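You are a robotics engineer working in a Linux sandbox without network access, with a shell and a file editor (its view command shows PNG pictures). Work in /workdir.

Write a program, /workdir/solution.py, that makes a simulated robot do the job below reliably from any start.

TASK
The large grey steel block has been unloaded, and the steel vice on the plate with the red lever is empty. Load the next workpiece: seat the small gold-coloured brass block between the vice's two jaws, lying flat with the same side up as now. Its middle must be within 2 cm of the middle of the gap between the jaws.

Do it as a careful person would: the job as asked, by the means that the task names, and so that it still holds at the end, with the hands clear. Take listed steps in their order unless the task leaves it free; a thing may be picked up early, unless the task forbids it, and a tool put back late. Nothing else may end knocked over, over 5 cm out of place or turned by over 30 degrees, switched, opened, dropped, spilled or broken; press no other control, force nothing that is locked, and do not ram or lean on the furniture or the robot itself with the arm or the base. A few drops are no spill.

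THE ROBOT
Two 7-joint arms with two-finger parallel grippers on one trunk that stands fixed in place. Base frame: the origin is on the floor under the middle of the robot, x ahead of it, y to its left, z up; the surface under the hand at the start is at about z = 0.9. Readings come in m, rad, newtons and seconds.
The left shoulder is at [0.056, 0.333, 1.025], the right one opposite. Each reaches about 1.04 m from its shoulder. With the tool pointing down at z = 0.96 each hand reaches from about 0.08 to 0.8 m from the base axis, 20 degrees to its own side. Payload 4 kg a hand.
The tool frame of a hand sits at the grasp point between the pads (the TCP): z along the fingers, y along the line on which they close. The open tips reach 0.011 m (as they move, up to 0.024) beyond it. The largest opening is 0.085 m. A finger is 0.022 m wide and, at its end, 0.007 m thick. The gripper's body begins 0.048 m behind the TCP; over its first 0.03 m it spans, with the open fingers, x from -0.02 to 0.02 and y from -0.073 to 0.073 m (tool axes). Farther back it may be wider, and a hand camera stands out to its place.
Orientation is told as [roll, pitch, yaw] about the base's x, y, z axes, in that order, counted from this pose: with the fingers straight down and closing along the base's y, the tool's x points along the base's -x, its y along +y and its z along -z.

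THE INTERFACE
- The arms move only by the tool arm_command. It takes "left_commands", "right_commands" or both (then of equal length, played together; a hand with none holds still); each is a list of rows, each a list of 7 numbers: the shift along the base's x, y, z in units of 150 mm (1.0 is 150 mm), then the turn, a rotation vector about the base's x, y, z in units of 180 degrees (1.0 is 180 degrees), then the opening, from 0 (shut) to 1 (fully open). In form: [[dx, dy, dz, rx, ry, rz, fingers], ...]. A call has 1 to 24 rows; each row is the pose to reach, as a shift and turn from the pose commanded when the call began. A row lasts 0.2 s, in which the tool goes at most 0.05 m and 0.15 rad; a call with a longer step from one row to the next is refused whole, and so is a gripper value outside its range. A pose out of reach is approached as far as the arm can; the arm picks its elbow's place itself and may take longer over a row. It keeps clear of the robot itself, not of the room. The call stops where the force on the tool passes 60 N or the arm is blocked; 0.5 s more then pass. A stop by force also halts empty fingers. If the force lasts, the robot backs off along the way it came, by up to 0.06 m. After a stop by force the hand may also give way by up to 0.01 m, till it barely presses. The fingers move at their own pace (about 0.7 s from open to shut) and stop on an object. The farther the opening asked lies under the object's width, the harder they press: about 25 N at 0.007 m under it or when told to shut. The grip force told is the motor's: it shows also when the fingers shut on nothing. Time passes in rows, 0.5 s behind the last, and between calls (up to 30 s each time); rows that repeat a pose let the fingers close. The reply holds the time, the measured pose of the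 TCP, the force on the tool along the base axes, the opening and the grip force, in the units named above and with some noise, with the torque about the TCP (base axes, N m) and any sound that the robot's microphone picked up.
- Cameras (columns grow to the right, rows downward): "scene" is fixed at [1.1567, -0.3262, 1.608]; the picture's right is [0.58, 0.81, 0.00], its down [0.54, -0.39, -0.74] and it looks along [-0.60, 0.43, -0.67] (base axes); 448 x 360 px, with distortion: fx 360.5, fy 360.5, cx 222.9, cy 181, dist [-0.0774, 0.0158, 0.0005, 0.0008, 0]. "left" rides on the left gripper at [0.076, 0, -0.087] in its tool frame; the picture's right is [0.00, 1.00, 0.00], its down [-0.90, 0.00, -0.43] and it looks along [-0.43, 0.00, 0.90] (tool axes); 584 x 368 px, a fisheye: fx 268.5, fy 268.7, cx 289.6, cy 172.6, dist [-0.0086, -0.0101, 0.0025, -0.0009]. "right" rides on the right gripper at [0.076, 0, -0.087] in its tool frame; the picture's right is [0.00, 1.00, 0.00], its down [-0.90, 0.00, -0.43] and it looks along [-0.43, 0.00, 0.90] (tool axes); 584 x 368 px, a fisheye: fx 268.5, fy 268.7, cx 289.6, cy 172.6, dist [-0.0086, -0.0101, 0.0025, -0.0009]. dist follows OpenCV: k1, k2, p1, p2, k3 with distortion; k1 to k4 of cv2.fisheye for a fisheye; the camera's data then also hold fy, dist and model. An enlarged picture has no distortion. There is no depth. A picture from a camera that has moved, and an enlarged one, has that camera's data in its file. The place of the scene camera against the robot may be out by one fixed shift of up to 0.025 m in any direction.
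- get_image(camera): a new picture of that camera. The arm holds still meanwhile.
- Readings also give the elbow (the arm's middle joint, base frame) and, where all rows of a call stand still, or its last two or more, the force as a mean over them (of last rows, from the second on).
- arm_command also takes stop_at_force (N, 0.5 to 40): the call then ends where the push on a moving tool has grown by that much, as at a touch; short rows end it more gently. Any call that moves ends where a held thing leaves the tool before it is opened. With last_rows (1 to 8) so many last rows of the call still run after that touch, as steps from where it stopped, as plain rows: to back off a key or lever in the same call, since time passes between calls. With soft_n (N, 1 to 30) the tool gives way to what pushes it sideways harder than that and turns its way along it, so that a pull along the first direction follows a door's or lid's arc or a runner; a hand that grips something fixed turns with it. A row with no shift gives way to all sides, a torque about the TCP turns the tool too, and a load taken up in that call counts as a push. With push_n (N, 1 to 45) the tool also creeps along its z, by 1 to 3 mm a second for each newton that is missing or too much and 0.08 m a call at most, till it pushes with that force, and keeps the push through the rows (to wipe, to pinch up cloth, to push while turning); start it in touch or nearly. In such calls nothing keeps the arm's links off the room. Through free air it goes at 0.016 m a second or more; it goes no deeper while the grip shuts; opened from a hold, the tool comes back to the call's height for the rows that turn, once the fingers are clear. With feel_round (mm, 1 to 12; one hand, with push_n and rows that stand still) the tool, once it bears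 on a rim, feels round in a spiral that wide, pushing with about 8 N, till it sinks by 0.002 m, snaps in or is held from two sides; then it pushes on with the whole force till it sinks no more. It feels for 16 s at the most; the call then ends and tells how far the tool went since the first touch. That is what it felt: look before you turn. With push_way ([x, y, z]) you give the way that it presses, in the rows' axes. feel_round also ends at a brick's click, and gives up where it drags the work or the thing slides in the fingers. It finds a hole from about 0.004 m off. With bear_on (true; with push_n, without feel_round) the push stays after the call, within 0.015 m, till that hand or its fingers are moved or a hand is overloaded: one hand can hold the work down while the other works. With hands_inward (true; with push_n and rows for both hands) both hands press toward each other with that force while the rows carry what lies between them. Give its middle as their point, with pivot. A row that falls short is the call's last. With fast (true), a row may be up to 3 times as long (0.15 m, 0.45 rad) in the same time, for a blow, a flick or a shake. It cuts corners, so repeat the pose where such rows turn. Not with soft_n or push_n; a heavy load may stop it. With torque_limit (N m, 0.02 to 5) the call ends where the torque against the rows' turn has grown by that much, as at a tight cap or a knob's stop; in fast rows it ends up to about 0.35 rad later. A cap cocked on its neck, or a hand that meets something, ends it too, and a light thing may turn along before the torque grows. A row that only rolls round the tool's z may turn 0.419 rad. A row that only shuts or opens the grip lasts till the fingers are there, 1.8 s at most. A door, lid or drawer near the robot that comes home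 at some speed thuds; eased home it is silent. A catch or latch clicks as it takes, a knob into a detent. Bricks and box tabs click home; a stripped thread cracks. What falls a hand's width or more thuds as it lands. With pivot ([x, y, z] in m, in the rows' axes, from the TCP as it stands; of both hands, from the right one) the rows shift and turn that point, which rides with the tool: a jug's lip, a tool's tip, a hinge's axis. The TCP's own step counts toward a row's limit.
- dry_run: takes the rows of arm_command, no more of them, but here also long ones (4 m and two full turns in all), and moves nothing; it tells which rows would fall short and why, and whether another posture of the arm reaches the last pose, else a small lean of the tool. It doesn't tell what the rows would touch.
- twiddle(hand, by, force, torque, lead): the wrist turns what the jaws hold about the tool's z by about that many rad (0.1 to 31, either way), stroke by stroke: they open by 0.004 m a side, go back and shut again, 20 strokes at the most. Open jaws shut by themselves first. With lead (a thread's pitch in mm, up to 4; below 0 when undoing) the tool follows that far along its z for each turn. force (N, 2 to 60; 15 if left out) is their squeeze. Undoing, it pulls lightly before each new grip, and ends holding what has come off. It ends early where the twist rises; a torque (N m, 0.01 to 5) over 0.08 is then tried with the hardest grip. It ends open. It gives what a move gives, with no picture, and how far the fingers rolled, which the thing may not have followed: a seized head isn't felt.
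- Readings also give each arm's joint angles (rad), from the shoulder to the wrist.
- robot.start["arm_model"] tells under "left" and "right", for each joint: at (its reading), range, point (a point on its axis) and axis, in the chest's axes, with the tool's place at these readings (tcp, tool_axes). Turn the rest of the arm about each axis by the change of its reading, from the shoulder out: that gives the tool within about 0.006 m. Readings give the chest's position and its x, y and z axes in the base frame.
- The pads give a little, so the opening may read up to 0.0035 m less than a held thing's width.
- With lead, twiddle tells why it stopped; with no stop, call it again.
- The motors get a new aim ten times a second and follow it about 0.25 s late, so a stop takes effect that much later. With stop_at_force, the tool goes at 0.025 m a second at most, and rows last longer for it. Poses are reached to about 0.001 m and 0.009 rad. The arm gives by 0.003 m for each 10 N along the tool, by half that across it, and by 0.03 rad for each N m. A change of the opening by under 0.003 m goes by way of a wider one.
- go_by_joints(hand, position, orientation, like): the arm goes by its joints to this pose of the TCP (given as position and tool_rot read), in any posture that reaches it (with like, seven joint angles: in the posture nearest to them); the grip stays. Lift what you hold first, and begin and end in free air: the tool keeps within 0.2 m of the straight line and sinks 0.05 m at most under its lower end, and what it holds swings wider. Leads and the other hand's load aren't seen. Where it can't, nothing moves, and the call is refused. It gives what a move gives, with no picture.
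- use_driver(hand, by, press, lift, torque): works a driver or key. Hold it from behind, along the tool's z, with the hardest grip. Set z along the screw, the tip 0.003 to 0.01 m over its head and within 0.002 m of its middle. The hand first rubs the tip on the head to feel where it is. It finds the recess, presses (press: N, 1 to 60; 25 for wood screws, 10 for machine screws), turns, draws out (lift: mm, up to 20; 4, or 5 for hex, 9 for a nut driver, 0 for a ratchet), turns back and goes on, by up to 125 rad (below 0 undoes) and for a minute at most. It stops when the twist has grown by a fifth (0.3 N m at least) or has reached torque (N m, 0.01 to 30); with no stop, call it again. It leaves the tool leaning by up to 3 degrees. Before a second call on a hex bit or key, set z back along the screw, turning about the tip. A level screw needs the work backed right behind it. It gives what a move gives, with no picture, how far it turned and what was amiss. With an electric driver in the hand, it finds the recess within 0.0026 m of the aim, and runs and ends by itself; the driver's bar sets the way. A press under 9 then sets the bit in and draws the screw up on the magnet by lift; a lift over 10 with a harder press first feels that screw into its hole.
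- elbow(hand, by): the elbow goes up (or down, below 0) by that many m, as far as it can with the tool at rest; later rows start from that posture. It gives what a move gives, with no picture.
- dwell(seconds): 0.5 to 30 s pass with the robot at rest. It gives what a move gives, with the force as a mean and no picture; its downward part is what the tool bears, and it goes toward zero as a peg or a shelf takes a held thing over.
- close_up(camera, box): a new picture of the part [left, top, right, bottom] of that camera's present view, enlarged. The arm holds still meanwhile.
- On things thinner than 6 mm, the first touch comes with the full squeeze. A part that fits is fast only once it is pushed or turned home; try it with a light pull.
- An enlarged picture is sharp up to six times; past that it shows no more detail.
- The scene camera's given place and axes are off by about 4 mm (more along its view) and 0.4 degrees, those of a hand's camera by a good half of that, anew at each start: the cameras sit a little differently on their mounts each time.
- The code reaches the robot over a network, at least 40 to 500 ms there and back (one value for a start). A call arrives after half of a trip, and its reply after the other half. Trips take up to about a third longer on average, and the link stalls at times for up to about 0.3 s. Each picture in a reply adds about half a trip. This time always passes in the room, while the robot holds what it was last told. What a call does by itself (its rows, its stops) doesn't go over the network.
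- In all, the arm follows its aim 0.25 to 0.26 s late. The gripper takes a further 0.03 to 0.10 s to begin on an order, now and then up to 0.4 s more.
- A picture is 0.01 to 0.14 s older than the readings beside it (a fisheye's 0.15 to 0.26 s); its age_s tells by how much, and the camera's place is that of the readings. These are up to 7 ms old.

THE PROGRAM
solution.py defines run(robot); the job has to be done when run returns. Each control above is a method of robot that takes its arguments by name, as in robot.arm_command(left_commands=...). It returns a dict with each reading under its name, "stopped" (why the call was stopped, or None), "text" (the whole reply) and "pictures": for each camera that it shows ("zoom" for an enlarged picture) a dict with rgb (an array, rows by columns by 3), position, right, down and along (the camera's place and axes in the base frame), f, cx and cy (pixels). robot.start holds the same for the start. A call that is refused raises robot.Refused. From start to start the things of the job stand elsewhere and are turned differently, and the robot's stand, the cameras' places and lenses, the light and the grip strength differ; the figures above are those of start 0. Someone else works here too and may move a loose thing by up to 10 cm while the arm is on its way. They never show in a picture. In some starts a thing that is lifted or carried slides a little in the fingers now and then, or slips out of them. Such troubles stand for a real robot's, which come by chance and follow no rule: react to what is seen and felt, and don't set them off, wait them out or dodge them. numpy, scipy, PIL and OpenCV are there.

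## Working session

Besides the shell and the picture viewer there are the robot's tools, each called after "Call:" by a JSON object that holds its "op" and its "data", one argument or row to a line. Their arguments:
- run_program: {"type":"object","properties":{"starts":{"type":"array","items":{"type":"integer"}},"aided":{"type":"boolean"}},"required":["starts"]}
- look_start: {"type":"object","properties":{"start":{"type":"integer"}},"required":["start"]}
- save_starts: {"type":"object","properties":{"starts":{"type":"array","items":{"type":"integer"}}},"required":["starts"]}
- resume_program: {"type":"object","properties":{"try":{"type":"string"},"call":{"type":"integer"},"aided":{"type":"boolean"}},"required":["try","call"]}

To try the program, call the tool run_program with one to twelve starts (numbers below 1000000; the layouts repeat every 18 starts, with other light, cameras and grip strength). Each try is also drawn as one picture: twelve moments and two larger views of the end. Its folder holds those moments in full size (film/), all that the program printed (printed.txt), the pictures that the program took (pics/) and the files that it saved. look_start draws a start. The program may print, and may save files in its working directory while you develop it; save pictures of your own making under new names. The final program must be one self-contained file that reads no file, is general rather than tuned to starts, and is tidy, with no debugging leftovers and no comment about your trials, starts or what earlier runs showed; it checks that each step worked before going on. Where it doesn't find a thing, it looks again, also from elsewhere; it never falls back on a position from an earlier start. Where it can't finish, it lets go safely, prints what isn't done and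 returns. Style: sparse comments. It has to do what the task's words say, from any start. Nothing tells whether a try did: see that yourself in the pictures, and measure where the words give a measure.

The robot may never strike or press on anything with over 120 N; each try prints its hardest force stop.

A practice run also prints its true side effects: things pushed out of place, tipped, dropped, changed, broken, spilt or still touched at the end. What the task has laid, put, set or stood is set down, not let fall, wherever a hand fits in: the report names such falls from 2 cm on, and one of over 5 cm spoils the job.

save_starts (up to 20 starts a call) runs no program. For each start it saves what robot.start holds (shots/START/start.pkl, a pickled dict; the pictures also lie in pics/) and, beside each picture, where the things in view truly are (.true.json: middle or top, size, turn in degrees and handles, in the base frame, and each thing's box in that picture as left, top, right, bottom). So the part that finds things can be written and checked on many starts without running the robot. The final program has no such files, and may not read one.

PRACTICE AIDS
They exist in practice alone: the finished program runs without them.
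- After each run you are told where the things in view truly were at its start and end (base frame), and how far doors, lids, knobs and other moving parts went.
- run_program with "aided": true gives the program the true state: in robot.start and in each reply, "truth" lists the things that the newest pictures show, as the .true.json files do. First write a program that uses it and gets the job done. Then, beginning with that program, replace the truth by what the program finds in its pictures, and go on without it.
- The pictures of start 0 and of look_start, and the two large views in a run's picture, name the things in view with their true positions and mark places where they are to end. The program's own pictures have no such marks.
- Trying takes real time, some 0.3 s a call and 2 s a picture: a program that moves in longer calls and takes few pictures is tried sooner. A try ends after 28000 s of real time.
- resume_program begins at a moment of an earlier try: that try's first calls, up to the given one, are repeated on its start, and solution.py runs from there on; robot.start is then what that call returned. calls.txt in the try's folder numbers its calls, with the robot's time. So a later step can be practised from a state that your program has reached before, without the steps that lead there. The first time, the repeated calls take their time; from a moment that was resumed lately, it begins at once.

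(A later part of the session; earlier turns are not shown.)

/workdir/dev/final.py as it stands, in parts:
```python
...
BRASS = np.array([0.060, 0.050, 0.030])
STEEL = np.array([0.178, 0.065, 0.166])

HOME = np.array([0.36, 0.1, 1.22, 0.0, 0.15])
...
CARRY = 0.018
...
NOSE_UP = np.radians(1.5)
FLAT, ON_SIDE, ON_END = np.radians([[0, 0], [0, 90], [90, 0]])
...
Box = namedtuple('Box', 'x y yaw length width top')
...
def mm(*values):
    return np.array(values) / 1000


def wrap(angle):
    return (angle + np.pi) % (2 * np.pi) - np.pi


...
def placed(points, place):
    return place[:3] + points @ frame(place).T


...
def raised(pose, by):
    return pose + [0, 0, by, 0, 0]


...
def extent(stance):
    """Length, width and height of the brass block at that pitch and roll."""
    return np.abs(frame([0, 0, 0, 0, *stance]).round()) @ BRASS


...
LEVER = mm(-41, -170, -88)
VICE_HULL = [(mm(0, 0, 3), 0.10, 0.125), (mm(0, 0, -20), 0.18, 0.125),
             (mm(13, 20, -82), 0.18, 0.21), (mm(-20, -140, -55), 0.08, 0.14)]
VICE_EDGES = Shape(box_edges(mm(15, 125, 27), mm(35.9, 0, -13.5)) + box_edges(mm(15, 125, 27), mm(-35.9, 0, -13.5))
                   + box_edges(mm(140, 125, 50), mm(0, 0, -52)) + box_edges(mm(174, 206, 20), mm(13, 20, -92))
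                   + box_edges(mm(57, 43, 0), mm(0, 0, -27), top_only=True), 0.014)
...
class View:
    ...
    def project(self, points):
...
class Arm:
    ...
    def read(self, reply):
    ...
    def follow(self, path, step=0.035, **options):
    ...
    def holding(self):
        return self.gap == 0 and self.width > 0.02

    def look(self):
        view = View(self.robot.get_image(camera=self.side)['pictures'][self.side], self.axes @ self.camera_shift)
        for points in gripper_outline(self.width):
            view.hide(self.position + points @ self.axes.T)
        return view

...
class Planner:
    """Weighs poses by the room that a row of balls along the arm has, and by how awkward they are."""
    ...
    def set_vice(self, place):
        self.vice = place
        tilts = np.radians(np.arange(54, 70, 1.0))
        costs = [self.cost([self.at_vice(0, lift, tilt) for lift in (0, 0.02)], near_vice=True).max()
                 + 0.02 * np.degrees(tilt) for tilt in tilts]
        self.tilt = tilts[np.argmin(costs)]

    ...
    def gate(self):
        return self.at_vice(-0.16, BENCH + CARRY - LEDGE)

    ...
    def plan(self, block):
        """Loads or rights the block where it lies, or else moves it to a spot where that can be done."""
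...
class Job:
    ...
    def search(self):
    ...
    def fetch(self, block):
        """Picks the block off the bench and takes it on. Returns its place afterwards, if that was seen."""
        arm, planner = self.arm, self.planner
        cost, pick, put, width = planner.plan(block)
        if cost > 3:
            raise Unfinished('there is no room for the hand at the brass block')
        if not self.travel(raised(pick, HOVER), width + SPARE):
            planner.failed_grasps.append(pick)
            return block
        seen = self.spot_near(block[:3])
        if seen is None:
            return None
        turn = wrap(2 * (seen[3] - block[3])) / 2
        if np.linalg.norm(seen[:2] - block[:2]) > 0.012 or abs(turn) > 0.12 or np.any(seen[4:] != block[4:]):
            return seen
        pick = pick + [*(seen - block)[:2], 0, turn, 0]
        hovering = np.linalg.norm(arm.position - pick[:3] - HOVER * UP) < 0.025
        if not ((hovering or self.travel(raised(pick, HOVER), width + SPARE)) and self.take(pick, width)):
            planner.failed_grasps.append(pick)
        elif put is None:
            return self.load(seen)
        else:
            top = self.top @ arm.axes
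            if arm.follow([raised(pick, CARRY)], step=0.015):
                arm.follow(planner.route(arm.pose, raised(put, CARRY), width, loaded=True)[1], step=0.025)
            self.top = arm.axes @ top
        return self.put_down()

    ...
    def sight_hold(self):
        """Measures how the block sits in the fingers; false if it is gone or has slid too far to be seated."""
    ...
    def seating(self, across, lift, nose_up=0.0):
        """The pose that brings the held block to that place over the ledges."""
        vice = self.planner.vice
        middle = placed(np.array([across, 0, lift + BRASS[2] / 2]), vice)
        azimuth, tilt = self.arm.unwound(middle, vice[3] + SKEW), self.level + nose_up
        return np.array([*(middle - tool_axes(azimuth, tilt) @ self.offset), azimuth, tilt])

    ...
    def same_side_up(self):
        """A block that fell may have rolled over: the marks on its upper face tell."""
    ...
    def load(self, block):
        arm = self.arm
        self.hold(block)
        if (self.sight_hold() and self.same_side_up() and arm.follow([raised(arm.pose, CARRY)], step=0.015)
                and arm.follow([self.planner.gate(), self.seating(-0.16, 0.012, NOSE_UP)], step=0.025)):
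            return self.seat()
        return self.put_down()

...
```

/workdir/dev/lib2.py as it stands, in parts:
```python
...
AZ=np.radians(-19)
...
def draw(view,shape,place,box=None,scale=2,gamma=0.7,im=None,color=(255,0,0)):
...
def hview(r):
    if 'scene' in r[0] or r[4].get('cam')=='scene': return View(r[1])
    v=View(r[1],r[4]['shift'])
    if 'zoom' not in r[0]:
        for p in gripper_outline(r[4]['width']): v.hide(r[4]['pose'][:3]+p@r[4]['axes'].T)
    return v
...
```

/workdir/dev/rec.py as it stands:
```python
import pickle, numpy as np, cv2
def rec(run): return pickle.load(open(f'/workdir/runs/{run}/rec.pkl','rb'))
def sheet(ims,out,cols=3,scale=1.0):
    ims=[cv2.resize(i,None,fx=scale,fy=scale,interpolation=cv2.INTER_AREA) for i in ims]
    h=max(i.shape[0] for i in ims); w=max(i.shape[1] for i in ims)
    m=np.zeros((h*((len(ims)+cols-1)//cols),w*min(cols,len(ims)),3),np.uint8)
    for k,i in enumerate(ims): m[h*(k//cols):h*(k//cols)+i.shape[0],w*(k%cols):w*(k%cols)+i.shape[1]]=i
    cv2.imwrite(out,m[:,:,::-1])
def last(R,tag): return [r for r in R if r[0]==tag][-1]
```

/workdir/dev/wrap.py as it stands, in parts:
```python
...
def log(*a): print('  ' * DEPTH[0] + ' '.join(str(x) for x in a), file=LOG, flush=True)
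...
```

```bash
cd /workdir/dev; cut -c1-230 ../runs/021_start105/log.txt | sed -n '220,330p' | grep -v "= fit_brass 0.[0-3]"; echo; grep -n -B8 -A30 "take False" ../runs/021_start106/log.txt | cut -c1-220 | grep -v "= fit_brass 0.[0-3]"; ls ../runs/021_start105 ../runs/021_start105/pics
```

```text
  < take True 
  > load [0.7572 0.0474 0.9137 2.8388 0.     0.    ]
    > sight_hold
      #56 PIC zoom
      = fit_brass 0.73 [ 0.7565  0.0472  0.9152 -0.3009 -0.0229  0.    ]
    < sight_hold True off [-154.4381   -0.2901 -111.7652] pitch -1.31 level 56.8
    > same_side_up
      = likeness 0.5016315
    < same_side_up True 
    #57 t=133.2 arm 6 [0.7541 0.0497 0.9415] [0.004 1.016 2.838] q [ 0.817  0.794  0.634  1.71   0.588 -0.361 -0.953] F [-0.5, 0.7, 3.1] w 0.0502 
    #58 t=135.6 arm 9 [0.7472 0.0521 1.0454] [-0.012  1.014  2.832] q [ 0.634  0.555  0.311  1.621  0.789 -0.031 -0.956] F [0.3, -0.4, 0.6] w 0.0 stopped in row 9 (left hand): the held thing left the tool; the commanded pose is no
    > put_down
      > let_go
        #59 t=138.0 arm 1 [0.7472 0.0521 1.0462] [-0.012  1.014  2.832] q [ 0.63   0.553  0.304  1.62   0.789 -0.028 -0.955] F [-0.4, 0.3, 0.3] w 0.085 
      < let_go None 
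      > spot
        #60 PIC left
        = fit_brass 0.73 [0.7549 0.0502 0.9123 2.8374 0.     0.    ]
        = fit_brass 0.4 [0.7501 0.0432 0.9163 2.8477 0.     1.5708]
        = fit_brass 0.47 [0.746  0.0475 0.9398 1.266  1.5708 0.    ]
        > oriented
        < oriented [0.7549 0.0502 0.9123 2.8374 0.     0.    ] 
      < spot [0.7549 0.0502 0.9123 2.8374 0.     0.    ] 
    < put_down [0.7549 0.0502 0.9123 2.8374 0.     0.    ] 
  < load [0.7549 0.0502 0.9123 2.8374 0.     0.    ] 
< fetch [0.7549 0.0502 0.9123 2.8374 0.     0.    ] 
> fetch [0.7549 0.0502 0.9123 2.8374 0.     0.    ]
  > plan [0.7549 0.0502 0.9123 2.8374 0.     0.    ]
  < plan Plan(cost=np.float64(0.15749497472651658), pick=array([ 0.7516,  0.0512,  0.9235, -0.3042,  1.0123]), put=None, width=np.float64(0.05)) 
  > travel [ 0.7516  0.0512  0.9835 -0.3042  1.0123] 0.07400000000000001
    #61 t=142.9 arm 6 [0.7519 0.0501 0.9831] [0.004 1.014 2.847] q [ 0.764  0.691  0.532  1.682  0.644 -0.234 -0.935] F [0.3, -0.4, 0.3] w 0.0746 
  < travel True 
  > spot
    #62 PIC left
    = fit_brass 0.71 [0.7536 0.05   0.9138 2.8308 0.     0.    ]
    = fit_brass 0.53 [0.7498 0.057  0.9264 1.2589 1.5708 0.    ]
    > oriented
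    < oriented [0.7536 0.05   0.9138 2.8308 0.     0.    ] 
  < spot [0.7536 0.05   0.9138 2.8308 0.     0.    ] 
  > take [ 0.7504  0.051   0.9235 -0.3108  1.0123] 0.05
    #63 t=150.0 arm 16 [0.75   0.0515 0.9233] [-0.012  1.016  2.817] q [ 0.819  0.824  0.635  1.737  0.522 -0.405 -0.888] F [0.7, 0.1, 0.4] w 0.0746 
    #64 t=151.9 arm 1 [0.75   0.0515 0.9232] [-0.014  1.007  2.819] q [ 0.812  0.819  0.625  1.73   0.532 -0.387 -0.892] F [0.4, 2.6, 0.6] w 0.051 
  < take True 
  > load [0.7536 0.05   0.9138 2.8308 0.     0.    ]
    > sight_hold
      #65 PIC zoom
      = fit_brass 0.74 [ 0.7529  0.0489  0.9153 -0.3086 -0.015   0.    ]
    < sight_hold True off [-158.3895    0.1922 -111.6712] pitch -0.86 level 56.8
    > same_side_up
      = likeness 0.5054792
    < same_side_up True 
    #66 t=154.4 arm 6 [0.7493 0.0514 0.9411] [0.004 1.005 2.833] q [ 0.789  0.771  0.588  1.723  0.571 -0.346 -0.901] F [-0.4, 0.3, -7.5] w 0.051 
    #67 t=156.9 arm 9 [0.7487 0.0522 1.0492] [0.003 1.026 2.843] q [ 0.63   0.553  0.314  1.625  0.733 -0.052 -0.904] F [-0.2, 0.9, 0.0] w 0.0 stopped in row 9 (left hand): the held thing left the tool; the commanded pose is now t
    > put_down
      > let_go
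        #68 t=158.6 arm 1 [0.7487 0.0521 1.0495] [0.003 1.028 2.843] q [ 0.63   0.553  0.314  1.625  0.733 -0.052 -0.904] F [-0.2, -0.7, 0.7] w 0.0851 
      < let_go None 
      > spot
        #69 PIC left
        = fit_brass 0.66 [0.7895 0.0177 0.9145 0.4596 0.     0.    ]
        = fit_brass 0.41 [0.7878 0.0207 0.9226 0.4903 0.     1.5708]
        = fit_brass 0.51 [0.7824 0.019  0.9309 2.033  1.5708 0.    ]
        > oriented
        < oriented [0.7895 0.0177 0.9145 0.4596 0.     0.    ] 
      < spot [0.7895 0.0177 0.9145 0.4596 0.     0.    ] 
    < put_down [0.7895 0.0177 0.9145 0.4596 0.     0.    ] 
  < load [0.7895 0.0177 0.9145 0.4596 0.     0.    ] 
< fetch [0.7895 0.0177 0.9145 0.4596 0.     0.    ] 
> fetch [0.7895 0.0177 0.9145 0.4596 0.     0.    ]
  > plan [0.7895 0.0177 0.9145 0.4596 0.     0.    ]
  < plan Plan(cost=np.float64(3.8682328587238155), pick=array([0.7868, 0.0164, 0.9252, 0.4596, 0.8378]), put=array([ 0.5455, -0.0485,  0.9252, -0.5805,  0.8378]), width=np.float64(0.05)) 
> let_go
  #70 t=163.6 arm 1 [0.7487 0.052  1.0494] [0.003 1.028 2.843] q [ 0.63   0.553  0.314  1.625  0.733 -0.052 -0.904] F [-0.9, 0.5, 0.9] w 0.0851 
< let_go None 

52-    > oriented
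53-    < oriented [ 0.7175 -0.0428  0.9139  1.8015  0.      0.    ] 
54-  < spot [ 0.7175 -0.0428  0.9139  1.8015  0.      0.    ] 
55-  > take [ 0.7152 -0.0433  0.9265  0.2307  0.6283] 0.06
56-    #18 t=45.8 arm 16 [ 0.7164 -0.0434  0.9274] [ 0.007  0.623 -2.908] q [ 0.937  0.96   0.569  0.986  0.028  0.862 -0.93 ] F [0.4, -0.9, -0.7] w 0.0853 
57-    #19 t=47.2 arm 1 [ 0.7164 -0.0433  0.9269] [ 0.007  0.625 -2.906] q [ 0.937  0.96   0.569  0.988  0.028  0.86  -0.93 ] F [0.0, -0.9, 0.5] w 0.0 
58:  < take False 
59-  > put_down
60-    > let_go
61-      #20 t=48.8 arm 1 [ 0.7164 -0.0433  0.9269] [ 0.007  0.625 -2.906] q [ 0.937  0.96   0.569  0.988  0.028  0.86  -0.93 ] F [0.1, -0.6, 0.7] w 0.0854 
62-      #21 t=49.9 arm 3 [ 0.7161 -0.0442  0.9857] [ 0.007  0.623 -2.908] q [ 0.92   0.911  0.562  0.885  0.033  0.997 -0.89 ] F [0.1, 0.5, -0.6] w 0.0854 
63-    < let_go None 
64-    > spot
65-      #22 PIC left
72-      > oriented
73-      < oriented None 
74-    < spot None 
75-    > travel [ 0.6276  0.0071  1.0248 -0.5252  0.75  ]
76-      #23 t=55.4 arm 11 [0.6274 0.0084 1.0248] [-0.003  0.754  2.616] q [ 0.499  0.415 -0.016  1.689 -0.003  0.283  0.016] F [0.1, 0.4, 0.0] w 0.0854 
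77-    < travel True 
78-    > spot
79-      #24 PIC left
80-      = fit_brass 0.7 [ 0.6488 -0.0765  0.9149  1.7419  0.      0.    ]
86-      > oriented
87-      < oriented [ 0.6488 -0.0765  0.9149  1.7419  0.      0.    ] 
88-    < spot [ 0.6488 -0.0765  0.9149  1.7419  0.      0.    ] 
../runs/021_start105:
calls.txt
film
film.png
log.txt
pics
printed.txt
rec.pkl
room.npy
solution.py

../runs/021_start105/pics:
000_left.json
000_left.png
000_right.json
000_right.png
000_scene.json
000_scene.png
007_left.json
007_left.png
009_left.json
009_left.png
012_left.json
012_left.png
013_scene.json
013_scene.png
016_zoom.json
016_zoom.png
018_zoom.json
018_zoom.png
022_left.json
022_left.png
033_left.json
033_left.png
036_left.json
036_left.png
040_zoom.json
040_zoom.png
044_zoom.json
044_zoom.png
050_left.json
050_left.png
053_left.json
053_left.png
057_zoom.json
057_zoom.png
061_zoom.json
061_zoom.png
067_left.json
067_left.png
069_left.json
069_left.png
073_zoom.json
073_zoom.png
078_left.json
078_left.png
081_left.json
081_left.png
085_zoom.json
085_zoom.png
089_left.json
089_left.png
```

```bash
cd /workdir/dev; python - <<'E'
import re,glob
for f in sorted(glob.glob('/workdir/runs/01[4-9]_*/log.txt')+glob.glob('/workdir/runs/02*_*/log.txt')):
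    L=open(f).read().split('\n'); out=[]
    for i,l in enumerate(L):
        if '< take True' in l:
            s=[]
            for m in L[i+1:i+22]:
                g=re.search(r'#(\d+) t=\S+ arm (\d+) \[([^]]*)\].* F (\[[^]]*\]) w (\S+)(.*)',m)
                if g and len(s)<2: s.append(f"Fz{eval(g[4])[2]:.0f}"+('!OUT' if 'left the tool' in g[6] else ''))
                if '< sight_hold' in m and len(s)==2:
                    g=re.search(r'(True|False) off \[(.*)\] pitch (\S+)',m); s.append(f"{g[1]} dz={float(g[2].split()[2])-12:.0f} p={g[3]}"); break
            out.append(('L:' if 'load' in L[i+1] else 'm:')+' '.join(s))
    print(f.split('/')[-2],' | '.join(out))
E
grep -i "grip_force" ../runs/021_start105/calls.txt | head -3; head -c 600 ../runs/021_start105/calls.txt
```

```text
014_start36 m:Fz-7 Fz2 | L:Fz-8 Fz-7 True dz=2 p=-1.15
014_start37 m:Fz-7 Fz-8 | L:Fz-8 Fz-9 False dz=-2 p=-1.52 | L:Fz-8 Fz-0!OUT | L:Fz-7 Fz-8 True dz=-2 p=-3.85 | m:Fz-6 Fz-5 True dz=-13 p=0.18 | m:Fz-5 Fz-6 True dz=-13 p=-0.14 | m:Fz-4 Fz-5 True dz=-13 p=0.13
014_start38 m:Fz-8 Fz-7 | L:Fz-7 Fz-7 True dz=-1 p=-2.25
014_start39 m:Fz-7 Fz0!OUT | L:Fz-8 Fz2!OUT | L:Fz-7 Fz0!OUT | m:Fz-8 Fz2
014_start40 m:Fz-7 Fz-1 | L:Fz-7 Fz-7 True dz=-0 p=-2.09
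014_start41 m:Fz-7 Fz-8 | L:Fz-7 Fz-7 True dz=0 p=-2.26
014_start42 m:Fz-8 Fz-8 | L:Fz-8 Fz3!OUT | L:Fz-8 Fz-7 True dz=-0 p=-2.87
014_start43 m:Fz-7 Fz-8 | L:Fz-8 Fz2!OUT | L:Fz-7 Fz1!OUT
014_start44 m:Fz-7 Fz-7 | L:Fz-7 Fz-7 True dz=-0 p=-1.34
014_start45 m:Fz-8 Fz-7 | L:Fz-8 Fz-7 True dz=1 p=-3.15
014_start46 m:Fz-8 Fz-8 | L:Fz-7 Fz-8 True dz=-1 p=-1.73
014_start47 m:Fz-8 Fz-8 | L:Fz-8 Fz-8 True dz=-0 p=-2.87
015_start38 m:Fz-8 Fz-7 | m:Fz-7 Fz-7 | m:Fz-8 Fz-7 | m:Fz-8 Fz-8 | L:Fz-7 Fz3!OUT | L:Fz-7 Fz-7 False dz=1 p=-1.65 | L:Fz-8 Fz-8 True dz=0 p=-1.02
015_start45 m:Fz-7 Fz-8 | m:Fz-7 Fz-7 | m:Fz-7 Fz-7 | m:Fz-7 Fz-8 | L:Fz-8 Fz-7 True dz=-0 p=-2.93
016_start37 m:Fz-7 Fz-7 | L:Fz-8 Fz-7 True dz=-3 p=-5.16
016_start39 m:Fz-1 Fz4 | L:Fz-8 Fz-8 True dz=-0 p=-2.25
016_start41 m:Fz-8 Fz-7 | L:Fz-7 Fz-7 True dz=1 p=-1.31
016_start42 m:Fz3 Fz4 | L:Fz3 Fz-7 False dz=-21 p=-1.36 | L:Fz-7 Fz-8 True dz=0 p=-2.02
016_start43 m:Fz-12 Fz-8 | L:Fz-8 Fz0!OUT | L:Fz-1 Fz1 | m:Fz-8 Fz-8 | m:Fz-7 Fz-8 | m:Fz-7 Fz-8 | m:Fz-7 Fz-7 | m:Fz-8 Fz-7 | L:Fz1 Fz0 | m:Fz-7 Fz-7 | m:Fz-7 Fz-8 | m:Fz-8 Fz4
016_start44 m:Fz-7 Fz-7 | L:Fz-8 Fz-8 True dz=-1 p=-1.38
017_start43 m:Fz-8 Fz-7 | L:Fz-8 Fz-0!OUT | m:Fz4 Fz5 | L:Fz-7 Fz-8 True dz=1 p=-1.88
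017_start48 m:Fz-7 Fz-8 | L:Fz-8 Fz-8 True dz=0 p=-2.55
017_start49 m:Fz-8 Fz-7 | L:Fz-8 Fz-7 True dz=-1 p=-1.74
017_start50 m:Fz-7 Fz-7 | L:Fz-8 Fz-8 True dz=1 p=-1.94
017_start51 m:Fz-6 Fz-8 | L:Fz-7 Fz-8 True dz=-1 p=-1.95
017_start52 m:Fz-8 Fz-0!OUT | m:Fz2 Fz5 | L:Fz-8 Fz-8 True dz=-3 p=-6.51
018_start44 m:Fz-7 Fz-7 | L:Fz-8 Fz-9 True dz=-1 p=-1.81 | m:Fz-4 Fz-8 | L:Fz-8 Fz-8 True dz=-0 p=-1.12
018_start48 m:Fz-7 Fz-8 | L:Fz-8 Fz-8 True dz=0 p=-2.43 | L:Fz0 Fz0 | m:Fz-8 Fz-7 | m:Fz-7 Fz-7 | m:Fz-7 Fz-8 | L:Fz-8 Fz-8 True dz=1 p=-2.18
018_start49 m:Fz-8 Fz-7 | L:Fz-7 Fz-7 True dz=0 p=-1.79 | m:Fz-7 Fz-8 | L:Fz-8 Fz-8 True dz=1 p=-2.10
018_start50 m:Fz-8 Fz-7 | L:Fz-8 Fz-8 True dz=1 p=-1.94 | m:Fz-7 Fz-7 | L:Fz-8 Fz-7 True dz=-1 p=-2.23
018_start51 m:Fz-7 Fz-7 | L:Fz-8 Fz-9 True dz=-0 p=-1.57 | m:Fz-8 Fz-8 True dz=-5 p=-0.69
018_start52 m:Fz1 Fz4 | L:Fz-8 Fz-0!OUT | L:Fz-7 Fz0!OUT | L:Fz-8 Fz-7 True dz=-1 p=-4.27 | m:Fz7 Fz-0!OUT
019_start44 m:Fz-8 Fz-8 | L:Fz-7 Fz-8 True dz=-0 p=-1.97 | m:Fz-8 Fz-7 | L:Fz-8 Fz-8 True dz=0 p=-1.33
019_start48 m:Fz-7 Fz-7 | L:Fz-7 Fz-8 True dz=1 p=-3.54 | m:Fz-8 Fz-8 | L:Fz-7 Fz-8 True dz=-1 p=0.30
019_start49 m:Fz-7 Fz-8 | L:Fz-7 Fz-7 True dz=1 p=-1.65
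019_start50 m:Fz-8 Fz-8 | L:Fz-7 Fz-8 True dz=-0 p=-2.17 | m:Fz-5 Fz-8 | L:Fz-7 Fz-7 True dz=-0 p=-1.60
019_start51 m:Fz-8 Fz-8 | L:Fz-8 Fz-7 True dz=-0 p=-2.18
019_start52 m:Fz-8 Fz-1!OUT | m:Fz-8 Fz1 | L:Fz-8 Fz-8 True dz=1 p=-1.84 | m:Fz-3 Fz-7 | m:Fz-7 Fz3 | m:Fz-7 Fz-8 | m:Fz-0 Fz3 | L:Fz0 Fz0 | m:Fz-7 Fz4 | m:Fz-9 Fz-7 | m:Fz-8 Fz-7 | m:Fz-7 Fz-8 | m:Fz-7 Fz4 | L:Fz-8 Fz-7 True dz=1 p=-1.86
020_start37 m:Fz-8 Fz-7 | L:Fz-7 Fz-8 True dz=-1 p=-1.40 | m:Fz-7 Fz0!OUT | m:Fz-8 Fz-7 | L:Fz2 Fz-8 False dz=-21 p=-1.66 | L:Fz-7 Fz-7 True dz=1 p=-1.78
020_start48 m:Fz-7 Fz-7 | L:Fz-9 Fz-7 True dz=1 p=-1.91 | m:Fz-7 Fz-7 | L:Fz-7 Fz-7 True dz=1 p=-2.74
020_start49 m:Fz-7 Fz-8 | L:Fz-7 Fz-7 True dz=0 p=-1.73 | L:Fz-8 Fz-8 True dz=-0 p=-1.07
020_start51 m:Fz-7 Fz-7 | L:Fz-7 Fz-7 True dz=-1 p=-1.62 | m:Fz-8 Fz-7 | L:Fz-7 Fz-8 True dz=-1 p=-1.11
021_start100 m:Fz-8 Fz-8 | L:Fz-8 Fz-6 True dz=-1 p=-1.74
021_start101 m:Fz-7 Fz-1!OUT | m:Fz-8 Fz2 | L:Fz-0 Fz-7 False dz=-15 p=-1.63 | L:Fz-8 Fz-7 True dz=0 p=-1.89
021_start102 m:Fz-7 Fz-8 | L:Fz-8 Fz-8 True dz=1 p=-1.37
021_start103 m:Fz-8 Fz-8 | L:Fz-8 Fz-7 True dz=0 p=-2.04
021_start104 m:Fz-6 Fz-8 | L:Fz-9 Fz-7 True dz=-2 p=-1.94
021_start105 m:Fz-8 Fz-7 | L:Fz2 Fz-7 False dz=-25 p=-12.38 | L:Fz3 Fz-7 False dz=-29 p=-17.44 | L:Fz3 Fz1!OUT | L:Fz-8 Fz0!OUT
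021_start106 m:Fz-8 Fz-8 | L:Fz-9 Fz-8 True dz=1 p=-1.43
021_start107 m:Fz3 Fz4 | L:Fz-7 Fz-8 True dz=0 p=-1.72
021_start108 m:Fz-7 Fz-8 | L:Fz-8 Fz-8 True dz=-3 p=1.49
1 4.5 s arm_command
2 5.8 s arm_command
3 16.2 s go_by_joints
4 17.4 s arm_command
5 17.6 s get_image
6 20.2 s arm_command
7 20.3 s get_image
8 22.9 s arm_command
9 23.1 s get_image
10 23.3 s get_image
11 31.7 s arm_command
12 31.9 s close_up
13 34.9 s arm_command
14 35.1 s close_up
15 39.5 s arm_command
16 43.6 s arm_command
17 43.8 s get_image
18 50.7 s arm_command
19 52.5 s arm_command
20 54.4 s arm_command
21 58.0 s arm_command
22 61.2 s arm_command
23 62.3 s arm_command
24 63.6 s arm_command
25 63.7 s get_image
26 68.8 s arm_command
27 69.0 s get_image
28 75.1 s arm_command
29 76.9 s arm_
```

View /workdir/runs/021_start105/pics/089_left.png

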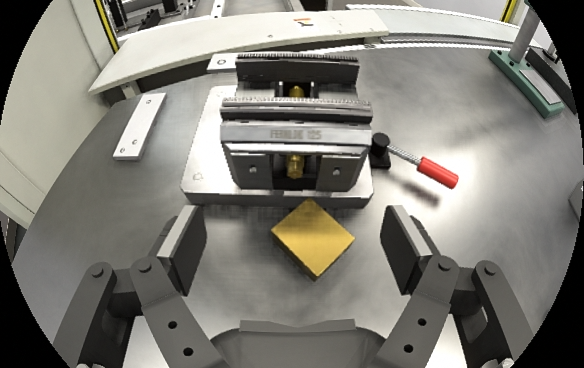

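View /workdir/runs/021_start105/pics/044_zoom.png

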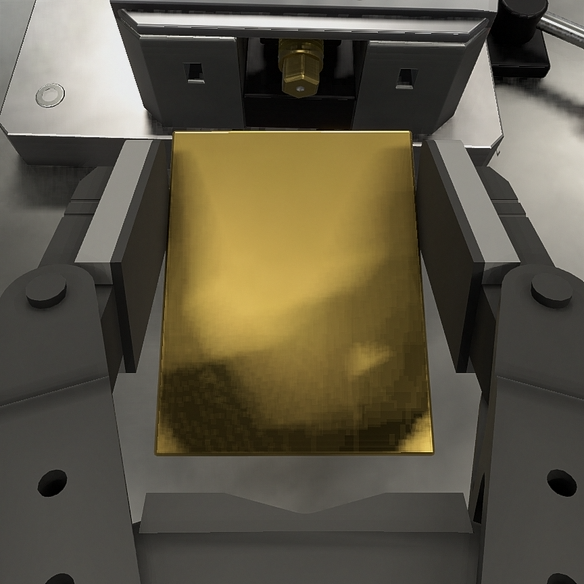

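```bash
cd /workdir; ls shots | head -30; f=$(ls shots/0/pics/*scene*.true.json 2>/dev/null | head -1); [ -z "$f" ] && f=$(find shots -name "*scene*.true.json" | head -1); echo $f; python - "$f" <<'E'
import json,sys
d=json.load(open(sys.argv[1]))
for t in (d if isinstance(d,list) else d.get('things',d)):
    print({k:v for k,v in t.items() if k not in('box',)})
E
cat dev/t24.py; sed -n 1,60p dev/lib2.py
```

```text
0
1
10
11
12
13
14
15
16
17
2
3
4
5
6
7
8
9
shots/0/pics/000_scene.true.json
{'name': 'brass blank', 'centre': [0.365, 0.137, 0.915], 'size': [0.06, 0.05, 0.03], 'yaw': -39.0, 'tilt': 0, 'foot_top_z': [0.9, 0.93]}
{'name': 'vice jaws', 'top': [0.95, 0.05, 1.012], 'size': [0.12, 0.064], 'yaw': -109.0}
{'name': 'large grey steel block', 'centre': [0.38, 0.35, 0.983], 'size': [0.178, 0.065, 0.166], 'yaw': -90.0, 'tilt': 0, 'foot_top_z': [0.9, 1.066]}
{'name': 'red T-handle vice wrench', 'centre': [0.599, -0.053, 0.912], 'size': [0.11, 0.152, 0.025], 'yaw': -85.0, 'tilt': 1, 'foot_top_z': [0.899, 0.925]}
{'name': 'swarf curl', 'centre': [0.57, -0.172, 0.909], 'size': [0.024, 0.01, 0.011], 'yaw': -99.0, 'tilt': 0, 'foot_top_z': [0.904, 0.915]}
{'name': 'blue shop rag', 'centre': [0.622, 0.418, 0.901], 'corners': [[0.732, 0.314, 0.901], [0.726, 0.531, 0.901], [0.506, 0.527, 0.901], [0.512, 0.309, 0.901]], 'top_z': 0.902}
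{'name': 'swarf tin', 'centre': [0.59, -0.172, 0.925], 'size': [0.09, 0.088, 0.05], 'yaw': -90.0, 'tilt': 0, 'foot_top_z': [0.9, 0.95]}
from lib2 import *
import pickle
from multiprocessing import Pool
class Rb: pass
def planner(run):
    start=int(run.split('start')[1]); rb=Rb(); rb.start=pickle.load(open(f'/workdir/shots/{start%18}/start.pkl','rb'))
    T=rec(run)[-1][2]; P=Planner(Arm(rb,'left')); st=T['large grey steel block']['centre']
    P.boxes.append(Box(*st[:2],np.pi/2,.178,.065,1.066)); P.set_vice(np.array([*T['vice jaws']['top'],AZ,0,0]))
    P.room=np.load(f'/workdir/runs/{run}/room.npy').astype(float)
    return P,st
def job(a):
    run,dx,dy,yaw=a; P,st=planner(run)
    b=np.array([st[0]+dx,st[1]+dy,.915,np.radians(yaw),0,0]); t=time.time(); p=P.plan(b)
    return a,'cost %.2f'%p.cost,'az %.0f tilt %.0f w %.0f'%(*np.degrees(p.pick[3:]),p.width*1000),'direct' if p.put is None else '','%.1fs'%(time.time()-t)
if __name__=='__main__':
    A=[('016_start43',dx,dy,yaw) for dx,dy in ((.079,-.113),(.08,-.05),(.1,0),(.12,-.05),(0,-.14),(0,-.17),(.05,-.135),(-.05,-.15)) for yaw in (-24,0,30,45,70,90)]
    with Pool(2) as p:
        for o in p.map(job,A): print(*o)
import sys, glob, time, os
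sys.path.insert(0,'/workdir/dev')
from rec import *
exec(open('/workdir/dev/final.py').read())
np.set_printoptions(precision=2,suppress=True,linewidth=200)
AZ=np.radians(-19)
def runs(pat): return sorted(os.path.basename(os.path.dirname(p)) for p in glob.glob(f'/workdir/runs/{pat}_*/rec.pkl'))
def draw(view,shape,place,box=None,scale=2,gamma=0.7,im=None,color=(255,0,0)):
    rgb=view.picture['rgb']; l,t,r,b=box or (0,0,rgb.shape[1],rgb.shape[0])
    if im is None:
        im=((rgb[t:b,l:r]/255.)**gamma*255*(0.6+0.4*view.clear[t:b,l:r,None])).astype(np.uint8)
        im=cv2.resize(im,None,fx=scale,fy=scale,interpolation=cv2.INTER_CUBIC)
    if place is None: return im
    R=frame(place); eye=R.T@(view.origin-place[:3])
    seen=np.einsum('nj,nfj->nf',eye-shape.points,shape.faces).max(1)>0
    for x,y in view.project(shape.points[seen]@R.T+place[:3]): cv2.circle(im,(int(round((x-l+.5)*scale-.5)),int(round((y-t+.5)*scale-.5))),1,color,-1)
    return im
def tblock(r):
    b=r[2]['brass blank']; return np.array([*b['centre'],np.radians(b['yaw']),0,0])
def tvice(r): return np.array([*r[2]['vice jaws']['top'],AZ,0,0])
def hview(r):
    if 'scene' in r[0] or r[4].get('cam')=='scene': return View(r[1])
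    v=View(r[1],r[4]['shift'])
    if 'zoom' not in r[0]:
        for p in gripper_outline(r[4]['width']): v.hide(r[4]['pose'][:3]+p@r[4]['axes'].T)
    return v
def err(p,T,period=2*np.pi):
    if p is None: return 'none'
    return '%5.1f %5.1f %5.1f %5.1f'%(*((p-T)[:3]*1000),np.degrees((p[3]-T[3]+period/2)%period-period/2))
```

```bash
cd /workdir/dev; cat rec.py | head -20; cat > t26.py <<'E'
from lib2 import *
R=rec('021_start105'); V=np.array([.9,0,1.012,AZ,0,0]); ims=[]
for r in R:
    if r[0] in ('69_left','33_zoom','62_left','12_zoom'):
        v=hview(r)
        if 'left' in r[0]:
            c=v.project(placed(mm(-70,0,-60),V)).astype(int); box=(c[0]-97,max(0,c[1]-80),c[0]+97,max(0,c[1]-80)+194); sc=3
        else: box=(0,0,582,582); sc=1
        im=draw(v,VICE_EDGES,V,box,sc)
        for a in (-60,-70,-80,-90):
            x,y=v.project(placed(mm(a,0,-43),V)); cv2.circle(im,(int((x-box[0]+.5)*sc),int((y-box[1]+.5)*sc)),2,(0,255,0),-1)
        ims.append(cv2.resize(im,(582,582)))
cv2.imwrite('o26.png',np.vstack([np.hstack(ims[:2]),np.hstack(ims[2:4])])[...,::-1])
E
python t26.py
```

```text
import pickle, numpy as np, cv2
def rec(run): return pickle.load(open(f'/workdir/runs/{run}/rec.pkl','rb'))
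def sheet(ims,out,cols=3,scale=1.0):
    ims=[cv2.resize(i,None,fx=scale,fy=scale,interpolation=cv2.INTER_AREA) for i in ims]
    h=max(i.shape[0] for i in ims); w=max(i.shape[1] for i in ims)
    m=np.zeros((h*((len(ims)+cols-1)//cols),w*min(cols,len(ims)),3),np.uint8)
    for k,i in enumerate(ims): m[h*(k//cols):h*(k//cols)+i.shape[0],w*(k%cols):w*(k%cols)+i.shape[1]]=i
    cv2.imwrite(out,m[:,:,::-1])
def last(R,tag): return [r for r in R if r[0]==tag][-1]
```

View /workdir/dev/o26.png

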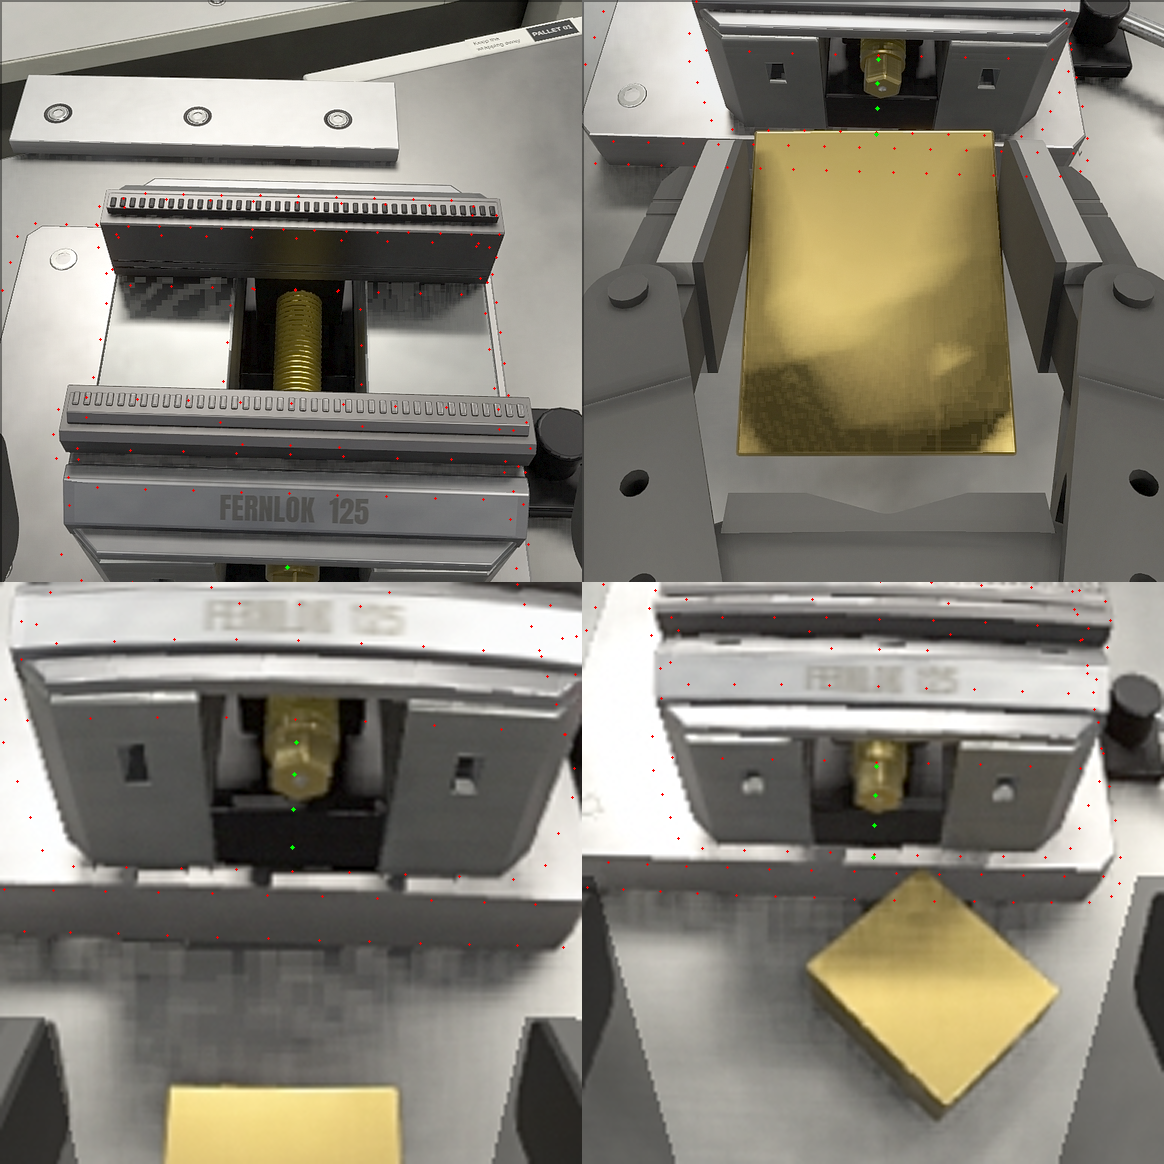

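```bash
cd /workdir/dev
python - <<'E'
s=open('final.py').read()
def rep(a,b):
    global s
    assert s.count(a)==1,a
    s=s.replace(a,b)
rep("(mm(0, 0, -20), 0.18, 0.125)","(mm(0, 0, -20), 0.148, 0.125)")
rep("""STEEL = np.array([0.178, 0.065, 0.166])
""","""WEIGHT = 8500 * 9.81 * BRASS.prod()
STEEL = np.array([0.178, 0.065, 0.166])
""")
rep("""    def look(self):
""","""    def carry(self, path, step):
        \"\"\"Moves with the block; false if it has fallen, or has slid down so that the bench bears it.\"\"\"
        return self.follow(path, step) and self.holding() and self.force[2] < -WEIGHT / 2

    def look(self):
""")
rep("""            if arm.follow([raised(pick, CARRY)], step=0.015):
""","""            if arm.carry([raised(pick, CARRY)], step=0.015):
""")
rep("""        if (self.sight_hold() and self.same_side_up() and arm.follow([raised(arm.pose, CARRY)], step=0.015)
                and arm.follow([self.planner.gate(), self.seating(-0.16, 0.012, NOSE_UP)], step=0.025)):
""","""        if (self.sight_hold() and self.same_side_up() and arm.carry([raised(arm.pose, CARRY)], step=0.015)
                and arm.carry([self.planner.gate()], step=0.025) and self.sight_hold()
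                and arm.follow([self.seating(-0.16, 0.012, NOSE_UP)], step=0.025)):
""")
open('final.py','w').write(s)
E
cat > t27.py <<'E'
from lib2 import *
import pickle
from multiprocessing import Pool
class Rb: pass
def planner(run):
    start=int(run.split('start')[1]); rb=Rb(); rb.start=pickle.load(open(f'/workdir/shots/{start%18}/start.pkl','rb'))
    T={t['name']:t for t in __import__('json').load(open(f'/workdir/shots/{start%18}/pics/000_scene.true.json'))}
    P=Planner(Arm(rb,'left')); st=T['large grey steel block']['centre']
    P.boxes.append(Box(*st[:2],np.pi/2,.178,.065,1.066)); P.set_vice(np.array([*T['vice jaws']['top'],AZ,0,0]))
    P.room=np.load(f'/workdir/runs/{run}/room.npy').astype(float)
    return P,st
def job(a):
    run,st,aside,yaw,gap=a; P,_=planner(run); stance=[FLAT,ON_SIDE,ON_END][st]
    e=extent(stance); y=np.radians(yaw); across=-.074-gap-(abs(np.cos(y))*e[0]+abs(np.sin(y))*e[1])/2
    b=np.array([*placed(np.array([across,aside,0]),P.vice)[:2],.9+e[2]/2,AZ+y,*stance]); t=time.time(); p=P.plan(b)
    return a,'cost %.2f'%p.cost,'relaz %.0f tilt %.0f w %.0f'%(np.degrees(wrap(p.pick[3]-AZ)),np.degrees(p.pick[4]),p.width*1000),'direct' if p.put is None else 'roll' if abs(p.put[4]-p.pick[4])>1 else '','%.1fs'%(time.time()-t)
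if __name__=='__main__':
    A=[(run,st,aside,yaw,0.0) for run in ('021_start105','021_start108') for st in (0,1,2) for aside in (-.02,) for yaw in (0,22,45,67,90,112,135,157)]
    with Pool(2) as p:
        for o in p.map(job,A): print(*o)
E
export OMP_NUM_THREADS=1 OPENBLAS_NUM_THREADS=1; python t27.py
```

```text
multiprocessing.pool.RemoteTraceback: 
"""
Traceback (most recent call last):
  File "/workdir/dev/t27.py", line 13, in job
    run,st,aside,yaw,gap=a; P,_=planner(run); stance=[FLAT,ON_SIDE,ON_END][st]
                                ~~~~~~~^^^^^
  File "/workdir/dev/t27.py", line 7, in planner
    T={t['name']:t for t in __import__('json').load(open(f'/workdir/shots/{start%18}/pics/000_scene.true.json'))}
       ~^^^^^^^^
TypeError: string indices must be integers, not 'str'
"""

The above exception was the direct cause of the following exception:

Traceback (most recent call last):
  File "/workdir/dev/t27.py", line 20, in <module>
    for o in p.map(job,A): print(*o)
             ~~~~~^^^^^^^
TypeError: string indices must be integers, not 'str'
```

```bash
cd /workdir/dev; sed -i "s#000_scene.true.json'))}#000_scene.true.json'))['things']}#" t27.py; export OMP_NUM_THREADS=1 OPENBLAS_NUM_THREADS=1; python t27.py
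```

```text
('021_start105', 0, -0.02, 0, 0.0) cost 2.83 relaz 0 tilt 56 w 50 direct 1.2s
('021_start105', 0, -0.02, 22, 0.0) cost 2.13 relaz 22 tilt 56 w 50 direct 1.2s
('021_start105', 0, -0.02, 45, 0.0) cost 3.04 relaz 45 tilt 48 w 50  1.4s
('021_start105', 0, -0.02, 67, 0.0) cost 2.43 relaz -23 tilt 36 w 60  1.3s
('021_start105', 0, -0.02, 90, 0.0) cost 3.51 relaz -0 tilt 36 w 60  1.3s
('021_start105', 0, -0.02, 112, 0.0) cost 2.59 relaz 22 tilt 36 w 60  1.4s
('021_start105', 0, -0.02, 135, 0.0) cost 2.79 relaz -45 tilt 36 w 50  1.3s
('021_start105', 0, -0.02, 157, 0.0) cost 2.04 relaz -23 tilt 56 w 50 direct 1.2s
('021_start105', 1, -0.02, 0, 0.0) cost 2.83 relaz 0 tilt 36 w 30  2.0s
('021_start105', 1, -0.02, 22, 0.0) cost 2.52 relaz 22 tilt 36 w 30  2.0s
('021_start105', 1, -0.02, 45, 0.0) cost 3.12 relaz 45 tilt 48 w 30  2.0s
('021_start105', 1, -0.02, 67, 0.0) cost 3.38 relaz -23 tilt 36 w 60  2.0s
('021_start105', 1, -0.02, 90, 0.0) cost 4.44 relaz 0 tilt 36 w 60  2.0s
('021_start105', 1, -0.02, 112, 0.0) cost 3.50 relaz 22 tilt 36 w 60  2.0s
('021_start105', 1, -0.02, 135, 0.0) cost 2.81 relaz -45 tilt 36 w 30  2.0s
('021_start105', 1, -0.02, 157, 0.0) cost 2.43 relaz -23 tilt 36 w 30  2.0s
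('021_start105', 2, -0.02, 0, 0.0) cost 4.44 relaz 0 tilt 36 w 50  1.9s
('021_start105', 2, -0.02, 22, 0.0) cost 3.67 relaz 22 tilt 36 w 50  1.9s
('021_start105', 2, -0.02, 45, 0.0) cost 3.13 relaz -45 tilt 36 w 30  2.0s
('021_start105', 2, -0.02, 67, 0.0) cost 2.81 relaz -23 tilt 36 w 30  2.0s
('021_start105', 2, -0.02, 90, 0.0) cost 3.21 relaz -0 tilt 36 w 30  2.0s
('021_start105', 2, -0.02, 112, 0.0) cost 2.84 relaz 22 tilt 36 w 30  1.9s
('021_start105', 2, -0.02, 135, 0.0) cost 3.43 relaz -45 tilt 36 w 50  2.0s
('021_start105', 2, -0.02, 157, 0.0) cost 3.53 relaz -23 tilt 36 w 50  2.0s
('021_start108', 0, -0.02, 0, 0.0) cost 2.83 relaz 0 tilt 62 w 50 direct 1.3s
('021_start108', 0, -0.02, 22, 0.0) cost 2.42 relaz 22 tilt 62 w 50 direct 1.3s
('021_start108', 0, -0.02, 45, 0.0) cost 4.09 relaz 45 tilt 62 w 50 direct 1.3s
('021_start108', 0, -0.02, 67, 0.0) cost 2.78 relaz -23 tilt 36 w 60  1.3s
('021_start108', 0, -0.02, 90, 0.0) cost 3.53 relaz 0 tilt 36 w 60  1.3s
('021_start108', 0, -0.02, 112, 0.0) cost 2.78 relaz 22 tilt 36 w 60  1.3s
('021_start108', 0, -0.02, 135, 0.0) cost 4.14 relaz -45 tilt 62 w 50 direct 1.3s
('021_start108', 0, -0.02, 157, 0.0) cost 2.42 relaz -23 tilt 62 w 50 direct 1.3s
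('021_start108', 1, -0.02, 0, 0.0) cost 3.07 relaz 0 tilt 36 w 30  2.0s
('021_start108', 1, -0.02, 22, 0.0) cost 2.84 relaz 22 tilt 36 w 30  2.0s
('021_start108', 1, -0.02, 45, 0.0) cost 3.45 relaz 45 tilt 48 w 30  2.0s
('021_start108', 1, -0.02, 67, 0.0) cost 3.64 relaz -23 tilt 36 w 60  2.0s
('021_start108', 1, -0.02, 90, 0.0) cost 4.51 relaz 0 tilt 36 w 60  2.0s
('021_start108', 1, -0.02, 112, 0.0) cost 3.63 relaz 22 tilt 36 w 60  2.0s
('021_start108', 1, -0.02, 135, 0.0) cost 3.47 relaz -45 tilt 48 w 30  2.0s
('021_start108', 1, -0.02, 157, 0.0) cost 2.86 relaz -23 tilt 36 w 30  2.0s
('021_start108', 2, -0.02, 0, 0.0) cost 4.52 relaz 0 tilt 36 w 50  2.0s
('021_start108', 2, -0.02, 22, 0.0) cost 3.85 relaz 22 tilt 36 w 50  2.0s
('021_start108', 2, -0.02, 45, 0.0) cost 3.87 relaz -45 tilt 48 w 30  2.0s
('021_start108', 2, -0.02, 67, 0.0) cost 3.29 relaz -23 tilt 36 w 30  2.0s
('021_start108', 2, -0.02, 90, 0.0) cost 3.49 relaz 0 tilt 36 w 30  2.0s
('021_start108', 2, -0.02, 112, 0.0) cost 3.26 relaz 22 tilt 36 w 30  2.0s
('021_start108', 2, -0.02, 135, 0.0) cost 3.84 relaz 45 tilt 48 w 30  2.0s
('021_start108', 2, -0.02, 157, 0.0) cost 3.86 relaz -23 tilt 36 w 50  2.0s
```

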